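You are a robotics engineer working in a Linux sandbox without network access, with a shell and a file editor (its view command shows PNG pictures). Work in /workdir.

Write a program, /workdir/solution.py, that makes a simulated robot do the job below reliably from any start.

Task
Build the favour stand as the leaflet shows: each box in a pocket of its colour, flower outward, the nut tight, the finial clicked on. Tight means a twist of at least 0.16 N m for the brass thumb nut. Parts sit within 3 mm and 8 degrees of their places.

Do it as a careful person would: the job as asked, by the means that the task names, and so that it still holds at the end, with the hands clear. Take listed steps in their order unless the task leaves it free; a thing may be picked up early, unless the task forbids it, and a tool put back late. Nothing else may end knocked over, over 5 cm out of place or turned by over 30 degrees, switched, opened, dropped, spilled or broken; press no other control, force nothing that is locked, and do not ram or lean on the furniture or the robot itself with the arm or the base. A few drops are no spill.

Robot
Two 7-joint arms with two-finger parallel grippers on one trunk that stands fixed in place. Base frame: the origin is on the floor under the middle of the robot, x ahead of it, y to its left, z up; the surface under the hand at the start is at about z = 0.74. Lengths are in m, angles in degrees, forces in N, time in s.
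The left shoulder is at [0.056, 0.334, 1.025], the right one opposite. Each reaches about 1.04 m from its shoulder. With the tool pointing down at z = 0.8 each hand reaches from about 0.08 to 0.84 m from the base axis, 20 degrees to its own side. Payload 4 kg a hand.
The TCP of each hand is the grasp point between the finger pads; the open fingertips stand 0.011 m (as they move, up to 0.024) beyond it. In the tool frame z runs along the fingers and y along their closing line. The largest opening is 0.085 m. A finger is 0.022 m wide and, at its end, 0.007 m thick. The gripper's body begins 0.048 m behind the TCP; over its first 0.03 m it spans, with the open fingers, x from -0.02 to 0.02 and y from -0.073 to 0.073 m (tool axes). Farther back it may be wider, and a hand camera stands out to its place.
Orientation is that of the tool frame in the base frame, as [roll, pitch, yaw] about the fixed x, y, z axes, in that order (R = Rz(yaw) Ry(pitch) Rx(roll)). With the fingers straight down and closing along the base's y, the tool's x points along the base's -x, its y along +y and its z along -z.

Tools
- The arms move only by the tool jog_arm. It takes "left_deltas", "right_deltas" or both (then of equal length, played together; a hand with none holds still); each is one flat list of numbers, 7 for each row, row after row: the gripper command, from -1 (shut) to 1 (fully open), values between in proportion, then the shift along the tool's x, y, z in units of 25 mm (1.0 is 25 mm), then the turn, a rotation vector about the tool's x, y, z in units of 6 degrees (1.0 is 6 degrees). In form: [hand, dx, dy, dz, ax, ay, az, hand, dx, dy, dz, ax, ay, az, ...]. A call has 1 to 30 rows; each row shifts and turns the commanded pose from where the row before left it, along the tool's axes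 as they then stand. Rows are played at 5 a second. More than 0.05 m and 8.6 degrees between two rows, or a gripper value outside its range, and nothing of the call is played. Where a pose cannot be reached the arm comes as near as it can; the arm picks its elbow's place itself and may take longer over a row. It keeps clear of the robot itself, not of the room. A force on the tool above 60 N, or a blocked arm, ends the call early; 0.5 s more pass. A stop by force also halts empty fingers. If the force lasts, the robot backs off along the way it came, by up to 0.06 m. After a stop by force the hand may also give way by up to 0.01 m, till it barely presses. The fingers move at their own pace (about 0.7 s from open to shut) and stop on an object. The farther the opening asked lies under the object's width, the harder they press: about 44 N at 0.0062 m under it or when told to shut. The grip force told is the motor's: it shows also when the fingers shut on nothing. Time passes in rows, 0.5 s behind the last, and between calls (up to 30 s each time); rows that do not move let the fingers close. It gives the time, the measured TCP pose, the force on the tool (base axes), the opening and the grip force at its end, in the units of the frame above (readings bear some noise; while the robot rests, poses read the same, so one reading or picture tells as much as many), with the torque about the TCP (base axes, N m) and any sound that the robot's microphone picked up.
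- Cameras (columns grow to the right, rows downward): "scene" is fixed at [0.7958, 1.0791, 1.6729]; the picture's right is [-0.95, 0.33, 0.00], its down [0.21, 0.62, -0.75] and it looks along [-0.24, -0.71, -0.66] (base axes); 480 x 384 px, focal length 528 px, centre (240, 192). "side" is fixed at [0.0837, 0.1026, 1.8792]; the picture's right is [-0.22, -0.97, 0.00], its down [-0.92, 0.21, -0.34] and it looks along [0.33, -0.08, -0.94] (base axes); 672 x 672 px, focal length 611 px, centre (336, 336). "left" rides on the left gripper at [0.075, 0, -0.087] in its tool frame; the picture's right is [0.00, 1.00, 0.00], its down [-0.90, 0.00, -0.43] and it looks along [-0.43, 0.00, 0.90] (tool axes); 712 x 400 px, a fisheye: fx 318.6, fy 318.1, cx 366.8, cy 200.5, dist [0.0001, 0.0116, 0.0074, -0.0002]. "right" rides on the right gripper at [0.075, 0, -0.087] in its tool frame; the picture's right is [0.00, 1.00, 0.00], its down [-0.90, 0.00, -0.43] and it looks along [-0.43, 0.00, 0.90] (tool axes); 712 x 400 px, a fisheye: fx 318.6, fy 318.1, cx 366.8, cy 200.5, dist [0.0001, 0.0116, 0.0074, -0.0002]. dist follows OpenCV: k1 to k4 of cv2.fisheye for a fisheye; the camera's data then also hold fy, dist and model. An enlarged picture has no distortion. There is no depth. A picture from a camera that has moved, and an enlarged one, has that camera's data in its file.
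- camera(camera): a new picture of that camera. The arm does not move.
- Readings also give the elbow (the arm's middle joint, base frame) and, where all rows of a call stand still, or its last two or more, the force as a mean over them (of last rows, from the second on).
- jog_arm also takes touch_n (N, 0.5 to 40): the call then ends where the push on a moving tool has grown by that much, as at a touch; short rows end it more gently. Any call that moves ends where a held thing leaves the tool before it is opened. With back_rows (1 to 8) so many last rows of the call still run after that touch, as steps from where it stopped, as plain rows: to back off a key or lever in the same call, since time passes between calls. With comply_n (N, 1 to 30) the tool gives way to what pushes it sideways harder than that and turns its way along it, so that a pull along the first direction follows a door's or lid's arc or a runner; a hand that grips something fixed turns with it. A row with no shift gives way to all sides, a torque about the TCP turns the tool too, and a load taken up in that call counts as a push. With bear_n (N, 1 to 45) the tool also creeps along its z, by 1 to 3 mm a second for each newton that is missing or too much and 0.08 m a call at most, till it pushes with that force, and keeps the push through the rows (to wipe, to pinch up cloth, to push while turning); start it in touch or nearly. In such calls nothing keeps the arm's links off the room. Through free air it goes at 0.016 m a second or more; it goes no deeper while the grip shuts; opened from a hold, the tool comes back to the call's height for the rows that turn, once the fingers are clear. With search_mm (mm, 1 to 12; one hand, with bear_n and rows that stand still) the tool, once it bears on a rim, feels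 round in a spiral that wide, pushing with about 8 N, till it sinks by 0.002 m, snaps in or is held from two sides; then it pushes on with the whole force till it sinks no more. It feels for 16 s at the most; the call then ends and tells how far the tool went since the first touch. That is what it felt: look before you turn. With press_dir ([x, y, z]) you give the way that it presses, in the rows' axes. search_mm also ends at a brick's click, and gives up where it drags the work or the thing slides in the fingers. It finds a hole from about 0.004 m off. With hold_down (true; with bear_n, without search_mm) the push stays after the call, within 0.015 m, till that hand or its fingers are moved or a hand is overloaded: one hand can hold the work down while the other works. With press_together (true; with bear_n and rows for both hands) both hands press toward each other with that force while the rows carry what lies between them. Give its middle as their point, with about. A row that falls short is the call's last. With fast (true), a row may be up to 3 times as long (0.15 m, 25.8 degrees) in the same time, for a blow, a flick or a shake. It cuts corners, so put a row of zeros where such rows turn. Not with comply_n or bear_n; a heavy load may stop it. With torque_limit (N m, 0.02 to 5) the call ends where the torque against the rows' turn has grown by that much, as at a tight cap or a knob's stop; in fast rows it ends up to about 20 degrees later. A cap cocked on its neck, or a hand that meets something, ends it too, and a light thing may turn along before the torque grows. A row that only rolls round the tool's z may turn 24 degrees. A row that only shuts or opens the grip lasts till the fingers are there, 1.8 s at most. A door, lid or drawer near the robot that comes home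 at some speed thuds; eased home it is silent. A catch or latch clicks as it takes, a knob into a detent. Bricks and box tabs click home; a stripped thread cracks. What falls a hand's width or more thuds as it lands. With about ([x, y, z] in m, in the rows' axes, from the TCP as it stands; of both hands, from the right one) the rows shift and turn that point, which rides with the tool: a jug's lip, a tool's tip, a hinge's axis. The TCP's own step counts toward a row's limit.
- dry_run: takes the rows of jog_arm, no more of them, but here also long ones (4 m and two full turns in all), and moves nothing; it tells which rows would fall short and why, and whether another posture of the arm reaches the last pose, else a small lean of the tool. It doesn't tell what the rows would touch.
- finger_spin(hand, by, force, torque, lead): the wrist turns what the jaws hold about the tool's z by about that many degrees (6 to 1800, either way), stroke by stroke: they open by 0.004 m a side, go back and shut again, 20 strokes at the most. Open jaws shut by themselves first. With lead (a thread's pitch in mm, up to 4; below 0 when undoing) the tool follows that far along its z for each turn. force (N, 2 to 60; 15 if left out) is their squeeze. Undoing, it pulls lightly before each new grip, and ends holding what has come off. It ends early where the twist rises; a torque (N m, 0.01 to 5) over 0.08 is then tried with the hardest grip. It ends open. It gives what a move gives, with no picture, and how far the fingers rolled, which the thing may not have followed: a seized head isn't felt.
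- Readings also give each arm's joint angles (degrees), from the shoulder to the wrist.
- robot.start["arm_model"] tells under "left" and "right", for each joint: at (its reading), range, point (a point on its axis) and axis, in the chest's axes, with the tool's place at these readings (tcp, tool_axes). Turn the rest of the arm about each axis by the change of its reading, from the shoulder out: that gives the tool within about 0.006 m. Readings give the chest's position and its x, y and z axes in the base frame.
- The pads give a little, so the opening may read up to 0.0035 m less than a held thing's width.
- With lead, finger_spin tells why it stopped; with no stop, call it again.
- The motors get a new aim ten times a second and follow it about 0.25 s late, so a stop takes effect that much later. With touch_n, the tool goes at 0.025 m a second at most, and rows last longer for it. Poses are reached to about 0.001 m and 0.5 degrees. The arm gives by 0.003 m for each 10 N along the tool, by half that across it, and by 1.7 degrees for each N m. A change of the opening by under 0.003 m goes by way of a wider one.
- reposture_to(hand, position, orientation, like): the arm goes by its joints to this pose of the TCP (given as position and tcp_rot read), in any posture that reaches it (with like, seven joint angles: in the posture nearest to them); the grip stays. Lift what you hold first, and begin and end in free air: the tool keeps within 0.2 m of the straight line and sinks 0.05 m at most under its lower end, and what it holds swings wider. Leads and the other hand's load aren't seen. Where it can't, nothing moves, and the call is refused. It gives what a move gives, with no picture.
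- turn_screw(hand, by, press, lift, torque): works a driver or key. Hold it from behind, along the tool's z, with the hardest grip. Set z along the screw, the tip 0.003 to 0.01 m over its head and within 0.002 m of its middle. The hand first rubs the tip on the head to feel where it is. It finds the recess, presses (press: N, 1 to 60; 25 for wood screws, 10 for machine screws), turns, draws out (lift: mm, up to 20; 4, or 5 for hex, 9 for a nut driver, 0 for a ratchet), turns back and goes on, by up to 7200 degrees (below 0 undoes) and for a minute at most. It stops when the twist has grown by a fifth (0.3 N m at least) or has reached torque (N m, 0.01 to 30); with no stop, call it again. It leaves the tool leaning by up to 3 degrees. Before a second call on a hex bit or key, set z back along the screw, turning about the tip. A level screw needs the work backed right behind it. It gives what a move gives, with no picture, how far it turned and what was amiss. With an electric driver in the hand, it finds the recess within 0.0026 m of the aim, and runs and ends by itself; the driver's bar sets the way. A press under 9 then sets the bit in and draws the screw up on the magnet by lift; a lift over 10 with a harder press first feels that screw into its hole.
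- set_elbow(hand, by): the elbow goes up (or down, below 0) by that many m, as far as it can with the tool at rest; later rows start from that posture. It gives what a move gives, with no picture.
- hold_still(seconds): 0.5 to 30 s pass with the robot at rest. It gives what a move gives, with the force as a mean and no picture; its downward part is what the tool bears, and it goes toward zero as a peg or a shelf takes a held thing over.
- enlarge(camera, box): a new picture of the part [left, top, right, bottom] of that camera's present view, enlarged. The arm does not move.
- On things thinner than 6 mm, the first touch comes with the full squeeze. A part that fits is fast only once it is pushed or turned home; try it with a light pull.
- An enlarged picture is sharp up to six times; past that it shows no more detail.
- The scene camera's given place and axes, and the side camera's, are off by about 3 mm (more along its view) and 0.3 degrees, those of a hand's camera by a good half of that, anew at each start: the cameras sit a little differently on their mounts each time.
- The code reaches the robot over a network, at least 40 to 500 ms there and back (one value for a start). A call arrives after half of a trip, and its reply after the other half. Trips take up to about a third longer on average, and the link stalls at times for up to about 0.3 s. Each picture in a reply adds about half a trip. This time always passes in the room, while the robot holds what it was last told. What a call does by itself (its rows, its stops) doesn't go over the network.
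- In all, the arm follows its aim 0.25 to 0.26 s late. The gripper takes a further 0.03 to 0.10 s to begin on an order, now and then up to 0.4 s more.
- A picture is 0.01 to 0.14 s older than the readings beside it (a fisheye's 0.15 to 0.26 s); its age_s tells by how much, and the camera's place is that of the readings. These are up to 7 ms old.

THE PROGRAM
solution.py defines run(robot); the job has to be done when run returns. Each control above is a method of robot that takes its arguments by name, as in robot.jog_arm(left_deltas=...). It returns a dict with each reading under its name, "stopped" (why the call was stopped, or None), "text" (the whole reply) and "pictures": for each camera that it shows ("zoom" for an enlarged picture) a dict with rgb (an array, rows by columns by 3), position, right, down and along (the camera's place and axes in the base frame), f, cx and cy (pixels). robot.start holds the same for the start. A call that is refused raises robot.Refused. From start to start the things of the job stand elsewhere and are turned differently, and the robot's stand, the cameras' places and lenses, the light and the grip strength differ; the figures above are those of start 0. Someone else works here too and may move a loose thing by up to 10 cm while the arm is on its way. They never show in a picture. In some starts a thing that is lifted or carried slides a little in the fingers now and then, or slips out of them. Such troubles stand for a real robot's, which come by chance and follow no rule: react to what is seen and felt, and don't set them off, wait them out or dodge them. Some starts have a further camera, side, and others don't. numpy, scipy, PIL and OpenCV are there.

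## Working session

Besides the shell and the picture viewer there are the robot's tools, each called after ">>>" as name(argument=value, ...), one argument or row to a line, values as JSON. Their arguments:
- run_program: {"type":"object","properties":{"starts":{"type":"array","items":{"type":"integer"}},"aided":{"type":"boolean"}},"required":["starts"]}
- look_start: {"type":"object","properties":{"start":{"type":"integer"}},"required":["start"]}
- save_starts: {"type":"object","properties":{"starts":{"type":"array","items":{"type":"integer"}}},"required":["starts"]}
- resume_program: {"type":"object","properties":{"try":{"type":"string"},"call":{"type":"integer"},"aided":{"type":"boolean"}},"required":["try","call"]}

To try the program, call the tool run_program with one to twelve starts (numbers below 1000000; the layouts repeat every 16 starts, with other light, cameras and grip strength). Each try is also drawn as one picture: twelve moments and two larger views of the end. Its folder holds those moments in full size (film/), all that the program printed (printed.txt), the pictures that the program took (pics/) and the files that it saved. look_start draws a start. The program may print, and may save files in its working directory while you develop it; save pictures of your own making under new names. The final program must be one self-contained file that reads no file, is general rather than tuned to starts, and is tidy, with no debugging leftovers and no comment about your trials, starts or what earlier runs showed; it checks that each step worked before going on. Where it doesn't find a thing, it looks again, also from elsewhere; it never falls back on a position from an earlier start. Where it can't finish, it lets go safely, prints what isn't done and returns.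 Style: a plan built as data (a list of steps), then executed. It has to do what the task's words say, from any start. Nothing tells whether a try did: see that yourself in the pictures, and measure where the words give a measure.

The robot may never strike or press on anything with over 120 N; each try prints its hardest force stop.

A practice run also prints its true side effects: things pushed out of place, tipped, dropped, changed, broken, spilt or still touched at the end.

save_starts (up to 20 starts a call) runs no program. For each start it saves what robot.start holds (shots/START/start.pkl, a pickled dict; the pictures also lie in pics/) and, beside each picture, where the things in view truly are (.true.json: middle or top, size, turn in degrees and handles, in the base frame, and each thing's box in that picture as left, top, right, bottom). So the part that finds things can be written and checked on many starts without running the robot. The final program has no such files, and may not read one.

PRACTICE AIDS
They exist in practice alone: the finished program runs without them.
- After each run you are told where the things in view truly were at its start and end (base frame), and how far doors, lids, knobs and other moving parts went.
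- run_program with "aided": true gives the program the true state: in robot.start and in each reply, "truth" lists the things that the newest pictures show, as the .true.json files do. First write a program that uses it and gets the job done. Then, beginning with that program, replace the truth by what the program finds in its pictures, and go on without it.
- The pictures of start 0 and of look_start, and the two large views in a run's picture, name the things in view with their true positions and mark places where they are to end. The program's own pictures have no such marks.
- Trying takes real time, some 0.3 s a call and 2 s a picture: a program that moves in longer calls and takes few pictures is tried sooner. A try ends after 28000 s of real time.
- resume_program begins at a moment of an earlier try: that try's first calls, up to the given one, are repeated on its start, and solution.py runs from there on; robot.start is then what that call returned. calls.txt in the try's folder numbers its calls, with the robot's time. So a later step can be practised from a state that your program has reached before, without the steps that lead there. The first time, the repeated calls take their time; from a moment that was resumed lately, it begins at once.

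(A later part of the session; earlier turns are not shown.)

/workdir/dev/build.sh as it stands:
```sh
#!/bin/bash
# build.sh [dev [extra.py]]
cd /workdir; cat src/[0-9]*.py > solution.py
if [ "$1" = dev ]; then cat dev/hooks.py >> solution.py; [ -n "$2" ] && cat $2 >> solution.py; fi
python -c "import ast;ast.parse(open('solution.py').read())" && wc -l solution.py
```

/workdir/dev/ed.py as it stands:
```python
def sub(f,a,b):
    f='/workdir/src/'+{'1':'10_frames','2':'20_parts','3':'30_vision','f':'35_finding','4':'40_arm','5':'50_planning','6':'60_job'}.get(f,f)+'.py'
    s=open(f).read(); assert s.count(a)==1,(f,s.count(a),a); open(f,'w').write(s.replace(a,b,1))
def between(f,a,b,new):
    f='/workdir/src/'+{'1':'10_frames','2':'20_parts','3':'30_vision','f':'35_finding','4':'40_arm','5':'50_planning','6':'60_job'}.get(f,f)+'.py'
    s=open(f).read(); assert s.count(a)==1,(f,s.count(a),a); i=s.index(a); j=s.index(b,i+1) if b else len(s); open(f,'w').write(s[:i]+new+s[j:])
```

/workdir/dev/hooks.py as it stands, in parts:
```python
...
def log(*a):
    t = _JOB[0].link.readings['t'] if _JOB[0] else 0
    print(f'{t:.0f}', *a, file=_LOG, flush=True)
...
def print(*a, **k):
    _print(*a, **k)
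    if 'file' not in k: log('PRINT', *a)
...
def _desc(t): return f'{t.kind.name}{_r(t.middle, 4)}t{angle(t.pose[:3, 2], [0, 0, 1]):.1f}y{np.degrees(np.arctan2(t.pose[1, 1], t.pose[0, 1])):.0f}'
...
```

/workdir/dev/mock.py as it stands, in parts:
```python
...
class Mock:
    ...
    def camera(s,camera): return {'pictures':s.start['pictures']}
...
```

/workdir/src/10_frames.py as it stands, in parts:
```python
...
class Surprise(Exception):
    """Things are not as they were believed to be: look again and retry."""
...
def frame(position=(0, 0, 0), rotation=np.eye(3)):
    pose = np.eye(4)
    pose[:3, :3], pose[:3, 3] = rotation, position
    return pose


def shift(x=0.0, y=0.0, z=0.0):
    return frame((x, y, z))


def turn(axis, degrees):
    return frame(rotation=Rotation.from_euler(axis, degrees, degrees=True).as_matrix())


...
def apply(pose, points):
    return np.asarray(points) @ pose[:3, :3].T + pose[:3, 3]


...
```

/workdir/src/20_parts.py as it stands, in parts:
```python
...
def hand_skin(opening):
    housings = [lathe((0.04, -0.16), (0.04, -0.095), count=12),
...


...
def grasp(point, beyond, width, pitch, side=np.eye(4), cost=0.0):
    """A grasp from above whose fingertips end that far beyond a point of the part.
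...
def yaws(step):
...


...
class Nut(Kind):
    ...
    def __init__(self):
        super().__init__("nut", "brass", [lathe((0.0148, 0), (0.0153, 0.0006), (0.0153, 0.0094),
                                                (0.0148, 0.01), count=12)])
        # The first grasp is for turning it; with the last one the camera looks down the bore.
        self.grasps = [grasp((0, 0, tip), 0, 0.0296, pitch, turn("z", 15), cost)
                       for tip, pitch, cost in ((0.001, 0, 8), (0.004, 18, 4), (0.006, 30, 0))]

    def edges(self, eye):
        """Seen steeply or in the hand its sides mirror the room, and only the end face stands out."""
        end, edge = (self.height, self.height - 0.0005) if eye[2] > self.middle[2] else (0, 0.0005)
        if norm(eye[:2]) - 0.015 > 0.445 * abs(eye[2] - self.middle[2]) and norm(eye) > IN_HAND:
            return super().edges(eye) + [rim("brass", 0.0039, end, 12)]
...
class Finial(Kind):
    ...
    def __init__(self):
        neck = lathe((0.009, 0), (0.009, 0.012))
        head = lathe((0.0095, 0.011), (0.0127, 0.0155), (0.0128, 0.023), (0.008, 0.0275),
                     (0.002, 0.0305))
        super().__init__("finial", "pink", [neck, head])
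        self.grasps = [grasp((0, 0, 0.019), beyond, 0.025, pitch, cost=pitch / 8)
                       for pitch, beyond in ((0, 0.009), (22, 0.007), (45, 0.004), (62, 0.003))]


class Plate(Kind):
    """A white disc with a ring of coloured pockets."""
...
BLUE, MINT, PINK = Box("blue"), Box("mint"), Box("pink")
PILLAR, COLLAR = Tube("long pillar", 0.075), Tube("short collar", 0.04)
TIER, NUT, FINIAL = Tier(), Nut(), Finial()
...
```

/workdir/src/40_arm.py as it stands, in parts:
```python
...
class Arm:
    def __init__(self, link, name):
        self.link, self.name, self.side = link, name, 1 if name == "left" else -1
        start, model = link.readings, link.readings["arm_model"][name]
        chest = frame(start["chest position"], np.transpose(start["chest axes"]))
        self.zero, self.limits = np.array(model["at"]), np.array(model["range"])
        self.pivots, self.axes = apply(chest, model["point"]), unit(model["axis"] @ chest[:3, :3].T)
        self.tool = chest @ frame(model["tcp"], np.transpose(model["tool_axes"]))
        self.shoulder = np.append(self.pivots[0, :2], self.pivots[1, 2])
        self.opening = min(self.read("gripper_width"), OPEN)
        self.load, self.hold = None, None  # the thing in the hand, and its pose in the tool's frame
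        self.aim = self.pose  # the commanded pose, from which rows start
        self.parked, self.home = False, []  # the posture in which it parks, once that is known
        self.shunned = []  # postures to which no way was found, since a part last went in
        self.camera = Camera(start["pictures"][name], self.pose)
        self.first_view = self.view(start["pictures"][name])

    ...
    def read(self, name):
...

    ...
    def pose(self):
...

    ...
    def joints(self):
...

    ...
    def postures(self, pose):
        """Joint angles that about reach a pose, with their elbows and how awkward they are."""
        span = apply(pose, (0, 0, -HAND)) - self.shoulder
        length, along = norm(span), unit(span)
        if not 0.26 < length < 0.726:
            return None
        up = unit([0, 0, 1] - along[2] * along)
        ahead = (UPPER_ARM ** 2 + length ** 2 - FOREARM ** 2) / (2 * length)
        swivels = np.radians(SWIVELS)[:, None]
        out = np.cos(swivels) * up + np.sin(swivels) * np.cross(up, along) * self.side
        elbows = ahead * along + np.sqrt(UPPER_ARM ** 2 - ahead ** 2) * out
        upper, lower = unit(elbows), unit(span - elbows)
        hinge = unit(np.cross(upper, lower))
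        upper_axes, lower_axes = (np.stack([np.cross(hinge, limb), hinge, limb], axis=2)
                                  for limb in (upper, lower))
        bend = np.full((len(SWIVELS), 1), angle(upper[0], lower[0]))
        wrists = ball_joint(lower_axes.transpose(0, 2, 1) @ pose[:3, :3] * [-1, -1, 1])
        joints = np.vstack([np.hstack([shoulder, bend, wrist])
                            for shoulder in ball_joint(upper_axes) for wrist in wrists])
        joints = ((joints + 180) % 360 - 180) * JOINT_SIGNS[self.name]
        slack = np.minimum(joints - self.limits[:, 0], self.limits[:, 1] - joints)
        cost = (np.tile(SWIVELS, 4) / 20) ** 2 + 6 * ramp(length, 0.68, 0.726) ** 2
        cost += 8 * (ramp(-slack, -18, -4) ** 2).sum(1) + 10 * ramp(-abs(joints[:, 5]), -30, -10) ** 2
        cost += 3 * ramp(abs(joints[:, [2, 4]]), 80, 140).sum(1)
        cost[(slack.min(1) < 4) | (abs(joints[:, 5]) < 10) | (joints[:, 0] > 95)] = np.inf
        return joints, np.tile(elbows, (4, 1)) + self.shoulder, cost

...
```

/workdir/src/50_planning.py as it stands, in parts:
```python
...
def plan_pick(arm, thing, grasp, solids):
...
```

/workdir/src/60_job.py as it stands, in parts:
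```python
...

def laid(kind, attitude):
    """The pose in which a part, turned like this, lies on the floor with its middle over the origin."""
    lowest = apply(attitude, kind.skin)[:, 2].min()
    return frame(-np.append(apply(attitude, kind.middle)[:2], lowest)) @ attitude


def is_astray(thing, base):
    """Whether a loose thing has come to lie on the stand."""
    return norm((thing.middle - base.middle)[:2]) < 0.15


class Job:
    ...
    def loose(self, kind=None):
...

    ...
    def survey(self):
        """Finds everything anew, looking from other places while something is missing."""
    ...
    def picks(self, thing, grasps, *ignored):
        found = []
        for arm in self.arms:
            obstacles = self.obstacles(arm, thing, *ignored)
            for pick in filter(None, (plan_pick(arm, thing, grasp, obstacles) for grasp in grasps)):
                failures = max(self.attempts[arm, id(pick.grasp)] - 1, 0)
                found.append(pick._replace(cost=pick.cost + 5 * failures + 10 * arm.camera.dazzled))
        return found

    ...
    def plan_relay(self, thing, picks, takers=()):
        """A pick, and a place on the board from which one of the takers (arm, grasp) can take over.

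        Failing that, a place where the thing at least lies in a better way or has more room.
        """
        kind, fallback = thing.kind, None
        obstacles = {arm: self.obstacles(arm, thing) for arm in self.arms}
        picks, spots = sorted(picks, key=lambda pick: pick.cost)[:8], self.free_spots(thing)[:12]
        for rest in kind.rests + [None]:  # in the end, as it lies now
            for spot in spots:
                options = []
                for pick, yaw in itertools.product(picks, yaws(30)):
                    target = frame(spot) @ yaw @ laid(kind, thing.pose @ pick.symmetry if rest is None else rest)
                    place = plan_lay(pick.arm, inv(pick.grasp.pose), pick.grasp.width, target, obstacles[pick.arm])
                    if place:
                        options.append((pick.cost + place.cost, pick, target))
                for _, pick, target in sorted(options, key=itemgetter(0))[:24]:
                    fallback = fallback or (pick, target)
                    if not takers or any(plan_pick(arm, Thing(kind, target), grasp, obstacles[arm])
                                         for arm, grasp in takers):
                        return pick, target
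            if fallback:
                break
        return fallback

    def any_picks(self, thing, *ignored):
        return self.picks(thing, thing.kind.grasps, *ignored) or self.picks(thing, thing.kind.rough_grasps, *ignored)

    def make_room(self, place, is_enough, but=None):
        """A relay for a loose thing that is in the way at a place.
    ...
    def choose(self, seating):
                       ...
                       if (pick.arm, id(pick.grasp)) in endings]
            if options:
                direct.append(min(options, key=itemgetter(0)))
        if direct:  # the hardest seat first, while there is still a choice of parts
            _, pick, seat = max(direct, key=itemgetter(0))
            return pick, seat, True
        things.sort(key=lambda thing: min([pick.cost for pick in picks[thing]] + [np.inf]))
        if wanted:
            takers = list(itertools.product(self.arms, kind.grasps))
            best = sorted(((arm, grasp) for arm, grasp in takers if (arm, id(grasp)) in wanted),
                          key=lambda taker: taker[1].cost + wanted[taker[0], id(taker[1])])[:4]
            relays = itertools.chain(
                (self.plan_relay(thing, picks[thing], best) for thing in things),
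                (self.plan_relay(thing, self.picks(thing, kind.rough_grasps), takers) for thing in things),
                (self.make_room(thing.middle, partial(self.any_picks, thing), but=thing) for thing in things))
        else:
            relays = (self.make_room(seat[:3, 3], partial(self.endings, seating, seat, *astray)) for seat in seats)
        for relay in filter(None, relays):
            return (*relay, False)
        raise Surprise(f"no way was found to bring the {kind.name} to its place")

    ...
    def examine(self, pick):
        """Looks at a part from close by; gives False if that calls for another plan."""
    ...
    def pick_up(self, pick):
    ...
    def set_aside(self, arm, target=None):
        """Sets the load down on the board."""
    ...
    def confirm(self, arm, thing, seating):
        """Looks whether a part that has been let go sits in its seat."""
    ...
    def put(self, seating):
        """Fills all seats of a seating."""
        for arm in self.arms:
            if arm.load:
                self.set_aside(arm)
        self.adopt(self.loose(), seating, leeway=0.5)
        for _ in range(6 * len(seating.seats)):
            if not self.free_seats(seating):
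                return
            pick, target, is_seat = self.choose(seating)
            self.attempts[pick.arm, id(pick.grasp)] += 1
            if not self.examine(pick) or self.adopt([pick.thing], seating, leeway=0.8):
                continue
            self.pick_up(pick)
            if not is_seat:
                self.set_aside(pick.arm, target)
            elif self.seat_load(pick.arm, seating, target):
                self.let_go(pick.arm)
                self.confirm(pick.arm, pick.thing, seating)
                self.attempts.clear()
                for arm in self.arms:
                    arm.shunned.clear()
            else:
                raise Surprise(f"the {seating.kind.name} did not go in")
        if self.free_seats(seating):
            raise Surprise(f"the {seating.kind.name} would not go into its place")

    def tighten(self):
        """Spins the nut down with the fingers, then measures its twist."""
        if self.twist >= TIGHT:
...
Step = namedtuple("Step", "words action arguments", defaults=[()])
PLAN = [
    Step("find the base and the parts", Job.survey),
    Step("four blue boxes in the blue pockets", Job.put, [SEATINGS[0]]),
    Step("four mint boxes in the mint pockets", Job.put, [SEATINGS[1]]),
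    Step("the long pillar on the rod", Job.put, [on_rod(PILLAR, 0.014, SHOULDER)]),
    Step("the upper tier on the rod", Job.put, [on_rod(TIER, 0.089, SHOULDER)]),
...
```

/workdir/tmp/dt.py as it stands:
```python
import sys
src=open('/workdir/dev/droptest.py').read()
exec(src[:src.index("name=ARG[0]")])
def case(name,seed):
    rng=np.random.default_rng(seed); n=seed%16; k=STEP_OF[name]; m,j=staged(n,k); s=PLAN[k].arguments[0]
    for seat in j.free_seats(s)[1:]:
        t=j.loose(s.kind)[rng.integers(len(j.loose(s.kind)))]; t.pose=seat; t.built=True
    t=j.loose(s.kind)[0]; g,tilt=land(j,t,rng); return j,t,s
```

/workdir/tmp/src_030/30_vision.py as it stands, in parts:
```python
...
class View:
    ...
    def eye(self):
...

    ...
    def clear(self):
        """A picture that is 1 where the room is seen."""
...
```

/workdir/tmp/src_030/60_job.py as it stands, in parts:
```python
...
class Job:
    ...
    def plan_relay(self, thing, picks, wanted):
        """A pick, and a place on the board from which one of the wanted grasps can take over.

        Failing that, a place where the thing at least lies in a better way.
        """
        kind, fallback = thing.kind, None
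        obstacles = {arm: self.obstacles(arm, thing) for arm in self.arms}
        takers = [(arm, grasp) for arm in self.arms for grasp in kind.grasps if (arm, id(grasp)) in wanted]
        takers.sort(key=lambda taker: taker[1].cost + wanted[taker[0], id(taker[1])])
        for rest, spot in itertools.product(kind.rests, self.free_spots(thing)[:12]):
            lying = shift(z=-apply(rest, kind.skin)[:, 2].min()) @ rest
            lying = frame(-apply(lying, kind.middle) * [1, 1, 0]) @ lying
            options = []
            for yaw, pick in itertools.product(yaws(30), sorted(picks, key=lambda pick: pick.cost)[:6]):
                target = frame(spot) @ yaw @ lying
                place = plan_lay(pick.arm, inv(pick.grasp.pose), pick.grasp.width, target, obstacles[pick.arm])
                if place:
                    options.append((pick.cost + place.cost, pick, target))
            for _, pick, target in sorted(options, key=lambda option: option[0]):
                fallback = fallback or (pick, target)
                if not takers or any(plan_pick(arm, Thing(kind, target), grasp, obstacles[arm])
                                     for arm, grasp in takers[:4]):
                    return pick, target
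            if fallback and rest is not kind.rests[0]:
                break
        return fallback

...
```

```bash
cd /workdir; cat > tmp/e1.py <<'EOF'
from ed import *
sub('2','''                       for tip, pitch, cost in ((0.001, 0, 8), (0.004, 18, 4), (0.006, 30, 0))]
''','''                       for tip, pitch, cost in ((0.001, 0, 8), (0.004, 18, 4), (0.006, 30, 0))]
        self.rough_grasps = [grasp((0, 0, 0.0125), 0.0055, 0.0296, pitch, turn("z", 15), 10)
                             for pitch in (-45, 45)]
        self.rough_grasps += [grasp((0, 0, 0.005), 0.005, 0.0296, pitch, turn("z", 15), 20)
                              for pitch in (-90, 90)]
''')
sub('2','''                       for pitch, beyond in ((0, 0.009), (22, 0.007), (45, 0.004), (62, 0.003))]
''','''                       for pitch, beyond in ((0, 0.009), (22, 0.007), (45, 0.004), (62, 0.003))]
        self.rough_grasps = [grasp((0, 0, 0.019), 0.003, 0.025, sign * pitch, cost=pitch / 8)
                             for pitch in (55, 80, 110, 140) for sign in (-1, 1)]
''')
sub('6','''                for pick, yaw in itertools.product(picks, yaws(30)):
                    target = frame(spot) @ yaw @ laid(kind, thing.pose @ pick.symmetry if rest is None else rest)
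''','''                for pick, yaw in itertools.product(picks, yaws(30)):
                    target = frame(spot) @ yaw @ laid(pick, rest)
''')
between('6','def laid(','def is_astray','''def laid(pick, rest):
    """The pose in which a picked part lies with its middle over the origin; with no rest, as it lay."""
    kind = pick.thing.kind
    attitudes = [pick.thing.pose @ pick.symmetry] if rest is None else [rest @ yaw for yaw in yaws(180)]
    attitude = min(attitudes, key=lambda attitude: (attitude @ pick.grasp.pose)[2, 2])
    lowest = apply(attitude, kind.skin)[:, 2].min()
    return frame(-np.append(apply(attitude, kind.middle)[:2], lowest)) @ attitude


''')
sub('6','''        for rest in kind.rests + [None]:  # in the end, as it lies now''','''        for rest in kind.rests + [None]:''')
sub('6','''            for pick in filter(None, (plan_pick(arm, thing, grasp, obstacles) for grasp in grasps)):
                failures = max(self.attempts[arm, id(pick.grasp)] - 1, 0)
                found.append(pick._replace(cost=pick.cost + 5 * failures + 10 * arm.camera.dazzled))
''','''            for grasp in grasps:
                failures = max(self.attempts[arm, id(grasp)] - 1, 0)
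                if failures < 2 and (pick := plan_pick(arm, thing, grasp, obstacles)):
                    found.append(pick._replace(cost=pick.cost + 5 * failures + 10 * arm.camera.dazzled))
''')
sub('6','''                self.attempts.clear()
                for arm in self.arms:
                    arm.shunned.clear()
            else:
                raise Surprise(f"the {seating.kind.name} did not go in")
''','''            else:
                raise Surprise(f"the {seating.kind.name} did not go in")
            self.attempts.clear()
            for arm in self.arms:
                arm.shunned.clear()
''')
sub('6','since a part last went in','since a part was last put down')
sub('4','since a part last went in','since a part was last put down')
EOF
PYTHONPATH=dev dev/py tmp/e1.py; dev/build.sh dev
( (dev/py dev/droptest.py pillar 10,;  dev/py dev/droptest.py finial 0 20;  dev/py dev/droptest.py pink 4,9,5,23,29) > tmp/d1.txt 2>&1 &  (dev/py dev/droptest.py nut 0 20; dev/py dev/droptest.py blue 4,6,7,8,9,15,19) > tmp/d2.txt 2>&1; wait); cat tmp/d1.txt tmp/d2.txt | cut -c1-200
```

```text
2172 solution.py
10 pillar [ 0.04  -0.327  0.764] r 0.326 tilt 90 gap 2 upper tier 0 pilL0:46 ! pilL0:46 ! pilL0:54 ! pilR4:11>RELAY pilL1:7  24s
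pillar bad 0
1 finial [ 0.013 -0.026  0.777] r 0.031 tilt 150 gap 2 long pillar 1 ! FAIL no way was found to bring the  2s
4 finial [-0.054 -0.008  0.777] r 0.077 tilt 150 gap 2 blue box 1 ! FAIL no way was found to bring the  2s
9 finial [-0.029  0.1    0.777] r 0.112 tilt 150 gap 2 mint box 1 ! FAIL no way was found to bring the  2s
10 finial [0.075 0.054 0.774] r 0.074 tilt 80 gap 1 mint box 1 ! FAIL no way was found to bring the  2s
11 finial [-0.047 -0.037  0.763] r 0.146 tilt 150 gap 17 mint box 1 ! FAIL no way was found to bring the  1s
18 finial [-0.054  0.017  0.777] r 0.076 tilt 110 gap 1 blue box 1 ! FAIL no way was found to bring the  2s
finial bad 6
4 pink [-0.06  -0.492  0.748] r 0.496 tilt 110 gap 50 blue box 1 pinR31:14>RELAY ! ! pinR31:12>RELAY pinR31:12>RELAY ! ! FAIL the right arm has no free way 55s
9 pink [-0.105 -0.171  0.756] r 0.211 tilt 110 gap 50 mint box 1 pinL53:24>RELAY pinR29:33>RELAY pinR12:3  7s
5 pink [-0.026 -0.204  0.756] r 0.249 tilt 110 gap 50 mint box 1 pinR50:21>RELAY pinL29:17>RELAY pinL15:3  3s
23 pink [-0.061 -0.161  0.756] r 0.178 tilt 110 gap 30 mint box 1 pinR56:22>RELAY pinL25:17>RELAY pinL12:2  5s
29 pink [-0.132 -0.082  0.756] r 0.177 tilt 110 gap 31 mint box 1 pinR47:22>RELAY pinL31:19>RELAY pinR12:1  6s
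pink bad 1
4 nut [ 0.059 -0.145  0.763] r 0.146 tilt 90 gap 16 blue box 1 ! FAIL no way was found to bring the  2s
6 nut [-0.018 -0.143  0.763] r 0.149 tilt 90 gap 19 blue box 1 ! FAIL no way was found to bring the  1s
7 nut [-0.02  -0.152  0.763] r 0.154 tilt 90 gap 29 blue box 1 nutR6:30>RELAY(24s) nutR4:43>RELAY nutR2:8  30s
9 nut [ 0.044 -0.058  0.777] r 0.061 tilt 90 gap 19 blue box 1 ! FAIL no way was found to bring the  2s
10 nut [ 0.03  -0.033  0.767] r 0.032 tilt 0 gap 1 long pillar 1 ! FAIL no way was found to bring the  1s
13 nut [ 0.083 -0.034  0.777] r 0.071 tilt 90 gap 12 mint box 1 ! FAIL no way was found to bring the  1s
nut bad 5
4 blue [0.106 0.089 0.77 ] r 0.124 tilt 110 gap 33 blue box 1 bluL56:22>RELAY bluR25:19>RELAY bluR12:4  4s
6 blue [0.046 0.197 0.756] r 0.198 tilt 110 gap 46 blue box 1 bluL27:13>RELAY bluL29:23>RELAY bluL13:2  5s
7 blue [0.085 0.146 0.756] r 0.162 tilt 110 gap 28 blue box 1 bluL50:22>RELAY bluL27:13>RELAY bluL13:6  4s
8 blue [0.073 0.191 0.771] r 0.183 tilt 90 gap 50 mint box 0 bluL62:22>RELAY(7s) bluR45:15>RELAY bluL1:2  9s
9 blue [0.2   0.05  0.748] r 0.187 tilt 110 gap 2 mint box 0 bluR51:39>RELAY bluL29:19>RELAY bluL12:1  4s
15 blue [0.256 0.127 0.748] r 0.268 tilt 110 gap 15 blue box 1 bluL52:25>RELAY bluL29:29>RELAY bluL12:1  3s
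19 blue [0.196 0.238 0.763] r 0.294 tilt 90 gap 9 mint box 0 minL1:7>RELAY bluL62:21>RELAY bluL62:20>RELAY bluL62:20>RELAY bluL62:20>RELAY bluL62:20>RELAY bluL62:20>RELAY bluL62:20>RELAY bluL62:20>REL
blue bad 1
```

```bash
cd /workdir; cat > tmp/e1.py <<'EOF'
from ed import *
sub('2','sign * pitch, cost=pitch / 8)','sign * pitch, cost=10 + pitch / 20)')
sub('4','(joints[:, 0] > 95)','(joints[:, 0] > 85)')
sub('4','since a part was last put down','since a part last went in')
sub('6','''                self.confirm(pick.arm, pick.thing, seating)
            else:
                raise Surprise(f"the {seating.kind.name} did not go in")
            self.attempts.clear()
            for arm in self.arms:
                arm.shunned.clear()
''','''                self.confirm(pick.arm, pick.thing, seating)
                pick.arm.shunned.clear()
            else:
                raise Surprise(f"the {seating.kind.name} did not go in")
            self.attempts.clear()
''')
sub('4','since a part last went in','since it last put a part in')
sub('6','''    def any_picks(''','''    def rough_relay(self, thing):
        """A relay with a rough grasp, after which a better grasp gets at the thing."""
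        picks = self.picks(thing, thing.kind.rough_grasps)
        better = [grasp for grasp in thing.kind.grasps + thing.kind.rough_grasps
                  if all(grasp.cost < pick.grasp.cost for pick in picks)]
        return self.plan_relay(thing, picks, list(itertools.product(self.arms, better)))

    def any_picks(''')
between('6','            takers = list(itertools.product(self.arms, kind.grasps))','        else:\n            relays = (','''            takers = [(arm, grasp) for arm in self.arms for grasp in kind.grasps if (arm, id(grasp)) in wanted]
            takers.sort(key=lambda taker: taker[1].cost + wanted[taker[0], id(taker[1])])
            relays = itertools.chain(
                (self.plan_relay(thing, picks[thing], takers[:4]) for thing in things),
                map(self.rough_relay, things),
                (self.make_room(thing.middle, partial(self.any_picks, thing), but=thing) for thing in things))
''')
EOF
PYTHONPATH=dev dev/py tmp/e1.py; dev/build.sh dev
( (dev/py dev/droptest.py pink 4,9,8,20,28;  dev/py dev/droptest.py pillar 40 90) > tmp/d1.txt 2>&1 &  (dev/py dev/droptest.py blue 19,8,12; dev/py dev/droptest.py blue 24 70) > tmp/d2.txt 2>&1; wait); cat tmp/d1.txt tmp/d2.txt | grep -E 'FAIL|bad|!' | cut -c1-200
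```

```text
2177 solution.py
4 pink [-0.06  -0.492  0.748] r 0.496 tilt 110 gap 50 blue box 1 pinR31:14>RELAY ! ! pinR31:12>RELAY pinR31:12>RELAY pinR31:12>RELAY pinR31:12>RELAY pinR31:12>RELAY pinR31:12>RELAY pinR31:12>RELAY pin
pink bad 1
pillar bad 0
blue bad 0
25 blue [ 0.304 -0.005  0.748] r 0.285 tilt 110 gap 6 mint box 0 bluL46:26>RELAY bluR24:22>RELAY bluR24:12>RELAY bluR24:12>RELAY bluR24:12>RELAY bluR24:12>RELAY bluR24:12>RELAY bluR24:12>RELAY bluR24:
32 blue [-0.111  0.094  0.756] r 0.244 tilt 110 gap 3 pink box 0 bluR31:17>RELAY bluR13:4 ! bluR13:6 ! bluL13:2  16s
48 blue [0.153 0.054 0.77 ] r 0.077 tilt 110 gap 1 blue box 1 bluL47:27>RELAY bluL24:14>RELAY bluL24:13>RELAY bluL24:13>RELAY bluL24:13>RELAY bluL24:13>RELAY bluL24:13>RELAY bluL24:13>RELAY bluL24:13>
52 blue [-0.121  0.272  0.756] r 0.311 tilt 110 gap 1 pink box 0 pinL36:18>RELAY bluR31:36>RELAY ! bluR25:27>RELAY ! bluR25:32>RELAY ! bluL46:23>RELAY bluR31:26>RELAY bluR25:24>RELAY ! FAIL the right 
62 blue [ 0.    -0.055  0.77 ] r 0.062 tilt 110 gap 7 blue box 1 bluR52:25>RELAY bluR27:18>RELAY ! ! bluL29:30>RELAY bluL12:2  29s
blue bad 3
```

```bash
cd /workdir; cat > tmp/t1.py <<'EOF'
exec(open('/workdir/tmp/dt.py').read())
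k=BLUE
for i,g in enumerate(k.grasps):
    if i>=24:
        out=[]
        for rest in (np.eye(4),turn('y',110),turn('y',-110)):
            P=shift(z=-apply(rest,k.skin)[:,2].min())@rest@g.pose
            out.append((round(P[2,2],2),round(P[2,0],2),round(apply(P,hand_skin(0.056))[:,2].min()*1e3)))
        print(i,[tuple(map(float,o)) for o in out])
EOF
dev/py tmp/t1.py; grep -n "self.grasps" -A3 src/20_parts.py | head -12
```

```text
24 [(-0.34, -0.94, -43.0), (-0.77, 0.64, 6.0), (1.0, -0.0, -185.0)]
25 [(-0.57, -0.82, -8.0), (-0.57, 0.82, 3.0), (0.97, -0.26, -199.0)]
26 [(-0.57, 0.82, 6.0), (0.97, 0.26, -174.0), (-0.57, -0.82, -10.0)]
27 [(-0.34, 0.94, -4.0), (1.0, 0.0, -185.0), (-0.77, -0.64, 6.0)]
28 [(-0.34, -0.94, -43.0), (1.0, -0.0, -185.0), (-0.77, 0.64, 6.0)]
29 [(-0.57, -0.82, -8.0), (0.97, -0.26, -199.0), (-0.57, 0.82, 3.0)]
30 [(-0.57, 0.82, 6.0), (-0.57, -0.82, -10.0), (0.97, 0.26, -174.0)]
31 [(-0.34, 0.94, -4.0), (-0.77, -0.64, 6.0), (1.0, 0.0, -185.0)]
141:        self.grasps = [grasp((0, 0, 0.023), 0.009, 0.046, pitch, side, abs(pitch) / 10)
142-                       for side in yaws(180)
143-                       for pitch in (0, 7, -7, 11, -11, 15, -15, 23, -23, 33, -33, 45)]
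144:        self.grasps += [grasp((0, 0, 0.0135), 0, 0.046, pitch, side, 8)
145-                        for side in yaws(180) for pitch in (-70, -55, 55, 70)]
146-        # Across the slopes, where the fingertips' lowest corners touch.
147-        self.rough_grasps = [grasp((0, 0, 0.008 + 0.008 * abs(np.sin(np.radians(pitch)))), 0,
--
166:        self.grasps = [grasp((0, 0, length - 0.012), beyond, 0.032, pitch, cost=cost)
167-                       for pitch, beyond, cost in ((41, 0.011, 0), (62, 0.006, 4), (0, 0.011, 6))]
168-        self.rough_grasps = [grasp((0, 0, z), 0.007, 0.032, pitch, cost=10)
169-                             for z in (length - 0.008, length / 2) for pitch in (-115, -90, -62, 90, 115)]
```

```bash
cd /workdir; cat > tmp/e1.py <<'EOF'
from ed import *
sub('2','''for side in yaws(180) for pitch in (-70, -55, 55, 70)]''','''for side in yaws(180) for pitch in (55, 63)]''')
sub('6','''                pick.arm.shunned.clear()
            else:
                raise Surprise(f"the {seating.kind.name} did not go in")
            self.attempts.clear()
''','''                pick.arm.shunned.clear()
                self.attempts.clear()
            else:
                raise Surprise(f"the {seating.kind.name} did not go in")
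''')
sub('6','since a part was last put down','since a part last went in')
EOF
PYTHONPATH=dev dev/py tmp/e1.py; dev/build.sh dev
( (dev/py dev/droptest.py pink 4,9,8,20,28;  dev/py dev/droptest.py pink 30 60) > tmp/d1.txt 2>&1 &  (dev/py dev/droptest.py blue 19,8,12,25,32,48,52,62; dev/py dev/droptest.py mint 24 55) > tmp/d2.txt 2>&1; wait); cat tmp/d1.txt tmp/d2.txt | grep -E 'FAIL|bad|!' | cut -c1-200
```

```text
2177 solution.py
pink bad 0
36 pink [-0.034 -0.039  0.785] r 0.067 tilt 0 gap 1 mint box 1 ! FAIL no way was found to bring the  2s
39 pink [-0.041  0.007  0.785] r 0.062 tilt 0 gap 6 blue box 1 ! FAIL no way was found to bring the  1s
44 pink [ 0.052 -0.006  0.785] r 0.034 tilt 0 gap 1 long pillar 1 ! FAIL no way was found to bring the  2s
53 pink [ 0.135 -0.052  0.785] r 0.066 tilt 0 gap 1 blue box 1 ! FAIL no way was found to bring the  1s
54 pink [ 0.043 -0.043  0.77 ] r 0.048 tilt 110 gap 1 long pillar 1 ! FAIL no way was found to bring the  0s
59 pink [ 0.134 -0.158  0.756] r 0.165 tilt 110 gap 19 mint box 1 ! FAIL no way was found to bring the  0s
pink bad 6
52 blue [-0.121  0.272  0.756] r 0.311 tilt 110 gap 1 pink box 0 pinL32:18>RELAY bluR27:32>RELAY ! bluL42:23>RELAY bluR27:32>RELAY ! ! bluR13:5  25s
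62 blue [ 0.    -0.055  0.77 ] r 0.062 tilt 110 gap 7 blue box 1 bluR48:25>RELAY bluR25:37>RELAY ! ! bluR3:4  24s
blue bad 0
45 mint [0.081 0.105 0.77 ] r 0.118 tilt 110 gap 12 blue box 1 ! FAIL no way was found to bring the  0s
mint bad 1
```

```bash
cd /workdir; (nohup dev/py dev/plantest.py 0 1 2 3 4 5 6 7 8 9 10 11 12 13 14 15 > tmp/pt.txt 2>&1 &); cat dev/hooks.py | head -70; cat dev/build.sh
```

```text
# ======================= DEV HOOKS (practice only) =======================
import pickle as _pk, time as _time, traceback as _tb, sys as _sys
_LOG = open('log.txt', 'w'); _N = [0]; _JOB = [None]
np.set_printoptions(precision=4, suppress=True, linewidth=200)
def log(*a):
    t = _JOB[0].link.readings['t'] if _JOB[0] else 0
    print(f'{t:.0f}', *a, file=_LOG, flush=True)
_print = print
def print(*a, **k):
    _print(*a, **k)
    if 'file' not in k: log('PRINT', *a)
def _r(x, n=1): return np.round(np.asarray(x, float), n).tolist()
def _state():
    j = _JOB[0]
    return dict(things=[(t.kind.name, t.pose.copy(), t.built) for t in j.things], board=j.board, room=[s.corners for s in j.room], twist=j.twist,
                arms={a.name: dict(mount=a.camera.mount, white=a.camera.white, dazzled=a.camera.dazzled, hold=a.hold, opening=a.opening, parked=a.parked,
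                                   load=j.things.index(a.load) if a.load in j.things else None) for a in j.arms})
_call = Link.call; _CALLS = [0]
def _call2(self, control, **kw):
    try: r = _call(self, control, **kw)
    except self.robot.Refused as e:
        log('REFUSED', control, e); raise
    _CALLS[0] += 1
    if control not in ('camera', 'enlarge'):
        h = kw.get('hand') or ('left' if 'left_deltas' in kw else 'right')
        if control == 'hold_still': h = next((a.name for a in _JOB[0].arms if not a.parked), h)
        ex = {k: v for k, v in kw.items() if k in ('touch_n', 'bear_n', 'search_mm', 'torque_limit')}
        more = {k: v for k, v in r.items() if not k.startswith(('left', 'right', 'chest', 'stopped in')) and k not in ('t', 'text', 'pictures', 'truth', 'arm_model', 'stopped')}
        err = _r((np.array(r[h + '_position']) - kw['position']) * 1e3) if 'position' in kw else ''
        dq = int(abs(np.array(r[h + '_joint angles']) - kw['like']).max()) if 'like' in kw else ''
        log('   .', _CALLS[0], control[:4], h[0], len(kw.get(h + '_deltas', [])) // 7 or '', ex or '', r[h + '_position'], err, dq, [int(q) for q in r[h + '_joint angles']], 'F', r[h + '_contact_force'], 'Tz', r[h + '_ft_torque'][2], 'w', r[h + '_gripper_width'], r[h + '_gripper_force'], (r['stopped'] or '')[:90], more or '')
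    self.last_reply = r
    return r
Link.call = _call2
_view = Arm.view
def _view2(self, picture):
    v = _view(self, picture); v.id = _N[0]
    tag = [f.name for f in _tb.extract_stack() if f.name in vars(Job)][-2:]
    z = dict(picture, hand=self.name, tcp=self.pose, tag='/'.join(tag), width=self.width, call=_CALLS[0],
             truth=getattr(self.link, 'last_reply', self.link.readings).get('truth'), state=_state() if _JOB[0] else None)
    _pk.dump(z, open(f'z{_N[0]:03d}.pkl', 'wb')); _N[0] += 1
    log('   pic', v.id, z['tag'])
    return v
Arm.view = _view2
_init = Job.__init__
def _init2(self, robot):
    _pk.dump({k: v for k, v in robot.start.items()}, open('start.pkl', 'wb')); _init(self, robot); _JOB[0] = self
Job.__init__ = _init2
def _desc(t): return f'{t.kind.name}{_r(t.middle, 4)}t{angle(t.pose[:3, 2], [0, 0, 1]):.1f}y{np.degrees(np.arctan2(t.pose[1, 1], t.pose[0, 1])):.0f}'
_fit = fit; _QUIET = [0]
def fit(things, views, others, axes, shifts, turns, reaches=COARSE):
    r = _fit(things, views, others, axes, shifts, turns, reaches)
    if not _QUIET[0]:
        d = inv(axes) @ r.motion @ axes
        log('   fit', things[0].kind.name, len(things), [v.id for v in views], 'd', _r(d[:3, 3] * 1e3, 2), _r(rotation_between(np.eye(4), d)), 'sup', round(r.support, 2), r.count)
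    return r
_fh = find_in_hand
def find_in_hand(thing, tool, view, others):
    _QUIET[0] = 1; r = _fh(thing, tool, view, others); _QUIET[0] = 0
    pads = tool @ shift(z=0.012); m = inv(pads) @ r[0].pose @ inv(thing.pose) @ pads
    log('   hand', thing.kind.name, view.id, _r(m[:3, 3] * 1e3), _r(rotation_between(np.eye(4), m)), 'sup', round(r[1], 2)); return r
_fp = find_parts
def find_parts(*a):
    _QUIET[0] = 1; t0 = _time.process_time(); r = _fp(*a); _QUIET[0] = 0
    log('FOUND', len(r), f'cpu {_time.process_time() - t0:.1f}', ' '.join(_desc(t) for t in r)); return r
def _wrap(name, show=lambda self, a, r: ''):
    f = getattr(Job, name)
    def g(self, *a, **k):
#!/bin/bash
# build.sh [dev [extra.py]]
cd /workdir; cat src/[0-9]*.py > solution.py
if [ "$1" = dev ]; then cat dev/hooks.py >> solution.py; [ -n "$2" ] && cat $2 >> solution.py; fi
python -c "import ast;ast.parse(open('solution.py').read())" && wc -l solution.py
```

>>> run_program(
  starts=[1048,1012,1019],
  aided=true,
)

```text
start 1048: the program ran to its end; ended at 1205 s after 478 calls; force stops 0; side effects: none; picture: runs/032_start1048/film.png
truly, at the start (base frame, m): favour stand base middle [0.657, -0.096, 0.838], turned 85.0 degrees; upper tier middle [0.593, -0.369, 0.761], turned -90.0 degrees; long pillar middle [0.383, -0.608, 0.777], turned 42.0 degrees; short collar middle [0.434, -0.488, 0.768], turned 20.0 degrees; small blue favour box middle [0.651, 0.103, 0.771], turned -144.0 degrees; small mint favour box middle [0.597, 0.212, 0.771], turned -177.0 degrees; small blue favour box middle [0.712, 0.255, 0.77], turned -118.0 degrees; small mint favour box middle [0.39, 0.003, 0.771], turned 145.0 degrees; small blue favour box middle [0.569, 0.32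, 0.771], turned -70.0 degrees; small mint favour box middle [0.585, 0.396, 0.763], turned -105.0 degrees; small blue favour box middle [0.492, 0.149, 0.771], turned -39.0 degrees; small mint favour box middle [0.403, 0.2, 0.771], turned -21.0 degrees; small pink favour box middle [0.376, -0.08, 0.769], turned 105.0 degrees; small pink favour box middle [0.802, -0.468, 0.763], turned -110.0 degrees; small pink favour box middle [0.64, -0.541, 0.771], turned -100.0 degrees; small pink favour box middle [0.486, -0.573, 0.767], turned -147.0 degrees
truly, at the end (base frame, m): favour stand base middle [0.657, -0.096, 0.838], turned 85.0 degrees; upper tier middle [0.657, -0.096, 0.85], turned -5.0 degrees; long pillar middle [0.657, -0.095, 0.799], turned 132.0 degrees; short collar middle [0.657, -0.095, 0.883], turned 102.0 degrees; small blue favour box middle [0.667, 0.007, 0.785], turned 175.0 degrees; small mint favour box middle [0.591, -0.017, 0.785], turned -140.0 degrees; small blue favour box middle [0.648, -0.198, 0.785], turned -5.0 degrees; small mint favour box middle [0.735, -0.03, 0.785], turned 130.0 degrees; small blue favour box middle [0.554, -0.087, 0.785], turned -95.0 degrees; small mint favour box middle [0.578, -0.161, 0.785], turned -50.0 degrees; small blue favour box middle [0.759, -0.105, 0.785], turned 85.0 degrees; small mint favour box middle [0.723, -0.175, 0.785], turned 40.0 degrees; small pink favour box middle [0.653, -0.152, 0.866], turned -6.0 degrees; small pink favour box middle [0.602, -0.092, 0.866], turned -94.0 degrees; small pink favour box middle [0.712, -0.101, 0.866], turned 85.0 degrees; small pink favour box middle [0.662, -0.04, 0.866], turned 175.0 degrees
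Looking again: the blue box did not go in.
The nut holds a twist of 0.26 N m.
The favour stand is built.

start 1012: the program ran to its end; ended at 1005 s after 402 calls; force stops 0; side effects: none; picture: runs/032_start1012/film.png
truly, at the start (base frame, m): favour stand base middle [0.415, -0.06, 0.838], turned -90.0 degrees; upper tier middle [0.541, -0.306, 0.761], turned 179.0 degrees; long pillar middle [0.582, -0.552, 0.777], turned 155.0 degrees; short collar middle [0.309, -0.267, 0.768], turned 11.0 degrees; small blue favour box middle [0.236, 0.28, 0.771], turned 173.0 degrees; small mint favour box middle [0.541, 0.33, 0.771], turned 37.0 degrees; small blue favour box middle [0.611, 0.04, 0.763], turned 35.0 degrees; small mint favour box middle [0.347, 0.342, 0.771], turned 79.0 degrees; small blue favour box middle [0.544, 0.178, 0.771], turned 84.0 degrees; small mint favour box middle [0.282, 0.396, 0.768], turned 113.0 degrees; small blue favour box middle [0.463, 0.32, 0.771], turned -6.0 degrees; small mint favour box middle [0.236, 0.082, 0.771], turned 39.0 degrees; small pink favour box middle [0.263, 0.169, 0.771], turned -127.0 degrees; small pink favour box middle [0.395, -0.357, 0.771], turned -127.0 degrees; small pink favour box middle [0.223, -0.031, 0.768], turned -76.0 degrees; small pink favour box middle [0.432, -0.587, 0.763], turned 179.0 degrees
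truly, at the end (base frame, m): favour stand base middle [0.415, -0.06, 0.838], turned -90.0 degrees; upper tier middle [0.415, -0.06, 0.85], turned 180.0 degrees; short collar middle [0.415, -0.06, 0.883], turned -9.0 degrees; small blue favour box middle [0.312, -0.059, 0.785], turned -90.0 degrees; small mint favour box middle [0.487, 0.013, 0.785], turned 135.0 degrees; small blue favour box middle [0.416, -0.163, 0.785], turned 0.0 degrees; small mint favour box middle [0.342, 0.013, 0.785], turned -135.0 degrees; small blue favour box middle [0.519, -0.06, 0.785], turned 90.0 degrees; small mint favour box middle [0.341, -0.132, 0.785], turned -45.0 degrees; small blue favour box middle [0.416, 0.043, 0.785], turned 180.0 degrees; small mint favour box middle [0.488, -0.132, 0.785], turned 45.0 degrees; small pink favour box middle [0.415, -0.115, 0.866], turned 0.0 degrees; small pink favour box middle [0.415, -0.004, 0.866], turned 180.0 degrees; small pink favour box middle [0.36, -0.059, 0.866], turned -90.0 degrees; small pink favour box middle [0.471, -0.059, 0.866], turned 90.0 degrees; brass thumb nut middle [0.415, -0.06, 0.91], turned 171.0 degrees
The nut holds a twist of 0.38 N m.
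The favour stand is built.

start 1019: the program ran to its end; ended at 1149 s after 464 calls; force stops 0; side effects: none; picture: runs/032_start1019/film.png
truly, at the start (base frame, m): favour stand base middle [0.587, -0.158, 0.838], turned -10.0 degrees; upper tier middle [0.56, -0.43, 0.761], turned -90.0 degrees; long pillar middle [0.729, -0.558, 0.777], turned -64.0 degrees; short collar middle [0.305, -0.517, 0.76], turned 38.0 degrees; small blue favour box middle [0.65, 0.174, 0.771], turned 111.0 degrees; small mint favour box middle [0.636, 0.295, 0.768], turned 148.0 degrees; small blue favour box middle [0.342, -0.079, 0.771], turned 113.0 degrees; small mint favour box middle [0.38, 0.123, 0.771], turned -148.0 degrees; small blue favour box middle [0.376, 0.301, 0.768], turned -138.0 degrees; small mint favour box middle [0.339, 0.191, 0.771], turned -63.0 degrees; small blue favour box middle [0.52, 0.065, 0.771], turned 175.0 degrees; small mint favour box middle [0.454, 0.347, 0.763], turned -40.0 degrees; small pink favour box middle [0.525, 0.138, 0.771], turned 5.0 degrees; small pink favour box middle [0.733, -0.346, 0.763], turned 175.0 degrees; small pink favour box middle [0.525, -0.619, 0.768], turned -105.0 degrees; small pink favour box middle [0.38, -0.399, 0.771], turned 26.0 degrees
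truly, at the end (base frame, m): favour stand base middle [0.587, -0.158, 0.838], turned -10.0 degrees; upper tier middle [0.587, -0.158, 0.85], turned -10.0 degrees; long pillar middle [0.587, -0.158, 0.799], turned -8.0 degrees; short collar middle [0.587, -0.158, 0.883], turned 73.0 degrees; small blue favour box middle [0.605, -0.057, 0.785], turned 170.0 degrees; small mint favour box middle [0.504, -0.218, 0.785], turned -55.0 degrees; small blue favour box middle [0.57, -0.259, 0.785], turned -10.0 degrees; small mint favour box middle [0.671, -0.098, 0.785], turned 125.0 degrees; small blue favour box middle [0.688, -0.175, 0.785], turned 80.0 degrees; small mint favour box middle [0.528, -0.074, 0.785], turned -145.0 degrees; small blue favour box middle [0.485, -0.14, 0.785], turned -100.0 degrees; small mint favour box middle [0.646, -0.242, 0.785], turned 35.0 degrees; small pink favour box middle [0.533, -0.148, 0.866], turned -100.0 degrees; small pink favour box middle [0.597, -0.102, 0.866], turned 170.0 degrees; small pink favour box middle [0.641, -0.167, 0.866], turned 80.0 degrees; small pink favour box middle [0.578, -0.213, 0.866], turned -9.0 degrees
Looking again: a blue box is not where it was.
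Looking again: a short collar is not where it was.
The nut holds a twist of 0.24 N m.
The favour stand is built.
```

```bash
cd /workdir; cat tmp/pt.txt | grep -v twist | cut -c1-250; cat > tmp/x_tumble.py <<'EOF'

def _tumble(job):
    if getattr(job, 'tumbled', 0): return
    job.tumbled = 1
    for kind, rest in ((BLUE, 1), (MINT, 2), (PILLAR, 1), (NUT, 1), (FINIAL, 1)):
        rests = kind.rests
        for thing in job.loose(kind):
            if thing.pose[2, 2] ** 2 < 0.9: break
            kind.rests = [rests[rest]]
            grasps = {BLUE: kind.grasps[24:], MINT: [g for g in kind.rough_grasps if g.cost == 12 and g.pose[2, 2] > -0.7],
                      PILLAR: kind.grasps[1:2], NUT: kind.rough_grasps[:2], FINIAL: kind.grasps[2:] + kind.rough_grasps[:2]}[kind]
            relay = job.plan_relay(thing, job.picks(thing, grasps))
            kind.rests = rests
            if relay and abs(relay[1][2, 2]) < 0.5:
                log('TUMBLE', kind.name)
                job.examine(relay[0]); job.pick_up(relay[0]); job.set_aside(relay[0].arm, relay[1])
                break
    job.up_to_date = False
    job.survey()
_choose0 = Job.choose; _ROUGHED = set()
def _choose1(self, seating):
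    for thing in self.loose(seating.kind):
        if abs(thing.pose[2, 2]) < 0.7 and thing.kind not in _ROUGHED:
            _ROUGHED.add(thing.kind)
            relay = self.rough_relay(thing)
            if relay:
                log('ROUGH', _desc(thing), [id(g) for g in thing.kind.rough_grasps].index(id(relay[0].grasp)))
                return (*relay, False)
    return _choose0(self, seating)
Job.choose = _choose1
PLAN.insert(1, Step('tumble', _tumble))
EOF
dev/build.sh dev tmp/x_tumble.py
```

```text
0 sim 710 cpu 25 calls 242 bluL13:2 bluL12:1 bluL1:3 bluL12:6 minR12:3 minL14:2 minL1:2 minL22:5 pilR0:2 tieR0:1 colR0:3 nutR2:10 pinR13:2 pinR2:2 pinL12:1 pinL13:4 finR0:1
1 sim 747 cpu 27 calls 244 bluL12:3 bluL12:6 bluL13:6 bluL11:10 minL12:1 minL1:3 minR1:3 minL22:4 pilR0:2 tieR3:1 colR0:5 nutR2:10 pinL0:3 pinR20:3 pinR20:3 pinR11:22 finR1:7
2 sim 736 cpu 28 calls 241 bluL12:1 bluL14:1 bluL12:3 bluL12:2 minL12:3 minL12:4 minL12:10 minL9:9 pilL0:3 tieL2:2 colL0:2 nutR2:16 pinR12:2 pinR2:2 pinR12:3 pinL1:4 finL1:5
3 sim 718 cpu 31 calls 240 bluL14:2 bluL12:3 bluL12:1 bluL1:2 minR12:2 minL14:2 minL3:3 minL12:6 pilR0:3 tieR4:1 colR0:2 nutR2:9 pinR12:1 pinR0:2 pinR14:4 pinL12:1 finL0:1
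4 sim 709 cpu 28 calls 244 bluL12:1 bluL12:2 bluL1:4 bluR15:5 minL12:1 minL14:3 minL14:2 minL18:3 pilR0:2 tieR0:1 colR0:2 nutR2:10 pinR0:3 pinR12:2 pinR4:3 pinR6:6 finR0:2
5 sim 760 cpu 22 calls 254 bluL13:2 bluL13:3 bluL12:1 bluL12:4 minL15:6 minL3:2 minL16:2 minL18:6 pilR0:2 tieR5:1 colR0:2 nutR2:12 pinL12:3 pinR17:5 pinL13:12 pinL21:15>RELAY pinL12:2 finL1:5
6 sim 788 cpu 22 calls 264 bluL13:2 bluL12:1 bluL1:2 bluL29:14>RELAY bluL12:1 minL13:2 minL12:2 minL1:2 minL26:23>RELAY minL14:2 pilR1:12 tieR0:1 colR0:1 nutR2:7 pinR0:1 pinR17:6 pinR22:7 pinL4:3 finR1:5
7 sim 740 cpu 26 calls 243 bluL12:1 bluL12:1 bluL14:2 bluL12:2 minR12:2 minL14:2 minL1:2 minL14:2 pilR0:2 tieR2:1 colR1:11 nutR2:10 pinR0:4 pinR12:1 pinL0:1 pinL0:4 finR1:6
8 sim 746 cpu 22 calls 247 bluR13:10 bluR24:17 bluL1:2 bluL18:4 minR13:2 minR1:3 minL3:2 minL16:2 pilR0:3 tieR5:1 colR0:1 nutR2:13 pinR13:4 pinR2:3 pinR5:3 pinR20:10 finR0:1
9 sim 736 cpu 29 calls 243 bluL12:1 bluL1:2 bluL12:2 bluL1:3 minL12:3 minL1:3 minR3:9 minL13:10 pilR0:2 tieR0:1 colR0:5 nutR2:9 pinR0:4 pinR12:2 pinL14:6 pinL0:8 finL0:10
10 sim 731 cpu 30 calls 259 bluL12:1 bluL1:3 bluL12:2 bluL13:3 minL12:4 minL14:7 minL12:10 minR12:8 pilR1:9 tieR3:1 colR0:6 nutR2:11 pinR2:3 pinR13:2 pinR0:2 pinR10:8>RELAY pinR0:2 finR0:2
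11 sim 746 cpu 24 calls 255 bluR12:1 bluR12:4 bluL12:1 bluL13:2>RELAY bluR12:2 minR1:3 minR12:4 minR22:14 minL14:2 pilR0:2 tieR5:1 colR0:2 nutR2:9 pinR14:2 pinR0:1 pinR0:4 pinR0:3 finR0:3
12 sim 737 cpu 28 calls 244 bluR14:2 bluL12:2 bluL18:7 bluL13:8 minL12:2 minL12:2 minL1:3 minL1:6 pilR0:2 tieR1:1 colR0:3 nutR2:11 pinR0:4 pinR7:4 pinR17:5 pinR6:12 finR1:6
13 sim 714 cpu 24 calls 242 bluL12:1 bluL12:1 bluL12:4 bluL1:3 minL1:3 minL12:1 minL12:1 minL20:4 pilR1:9 tieR1:1 colR0:1 nutR2:10 pinL0:2 pinR0:2 pinL0:3 pinR20:4 finR0:1
14 sim 771 cpu 29 calls 250 bluL14:2 bluL12:2 bluR1:3 bluL20:9 minR12:3 minR12:5 minL12:11 minR15:7 pilR0:1 tieR5:1 colR0:2 nutR2:10 pinL5:4 pinR2:3 pinR12:3 pinR6:7 finR0:2
15 sim 704 cpu 24 calls 240 bluL12:1 bluL12:4 bluL18:3 bluL12:3 minL12:1 minL12:1 minL12:2 minL1:2 pilR1:11 tieR1:0 colR0:6 nutR2:11 pinR1:4 pinR12:1 pinL18:2 pinL4:7 finL0:2
2208 solution.py
```

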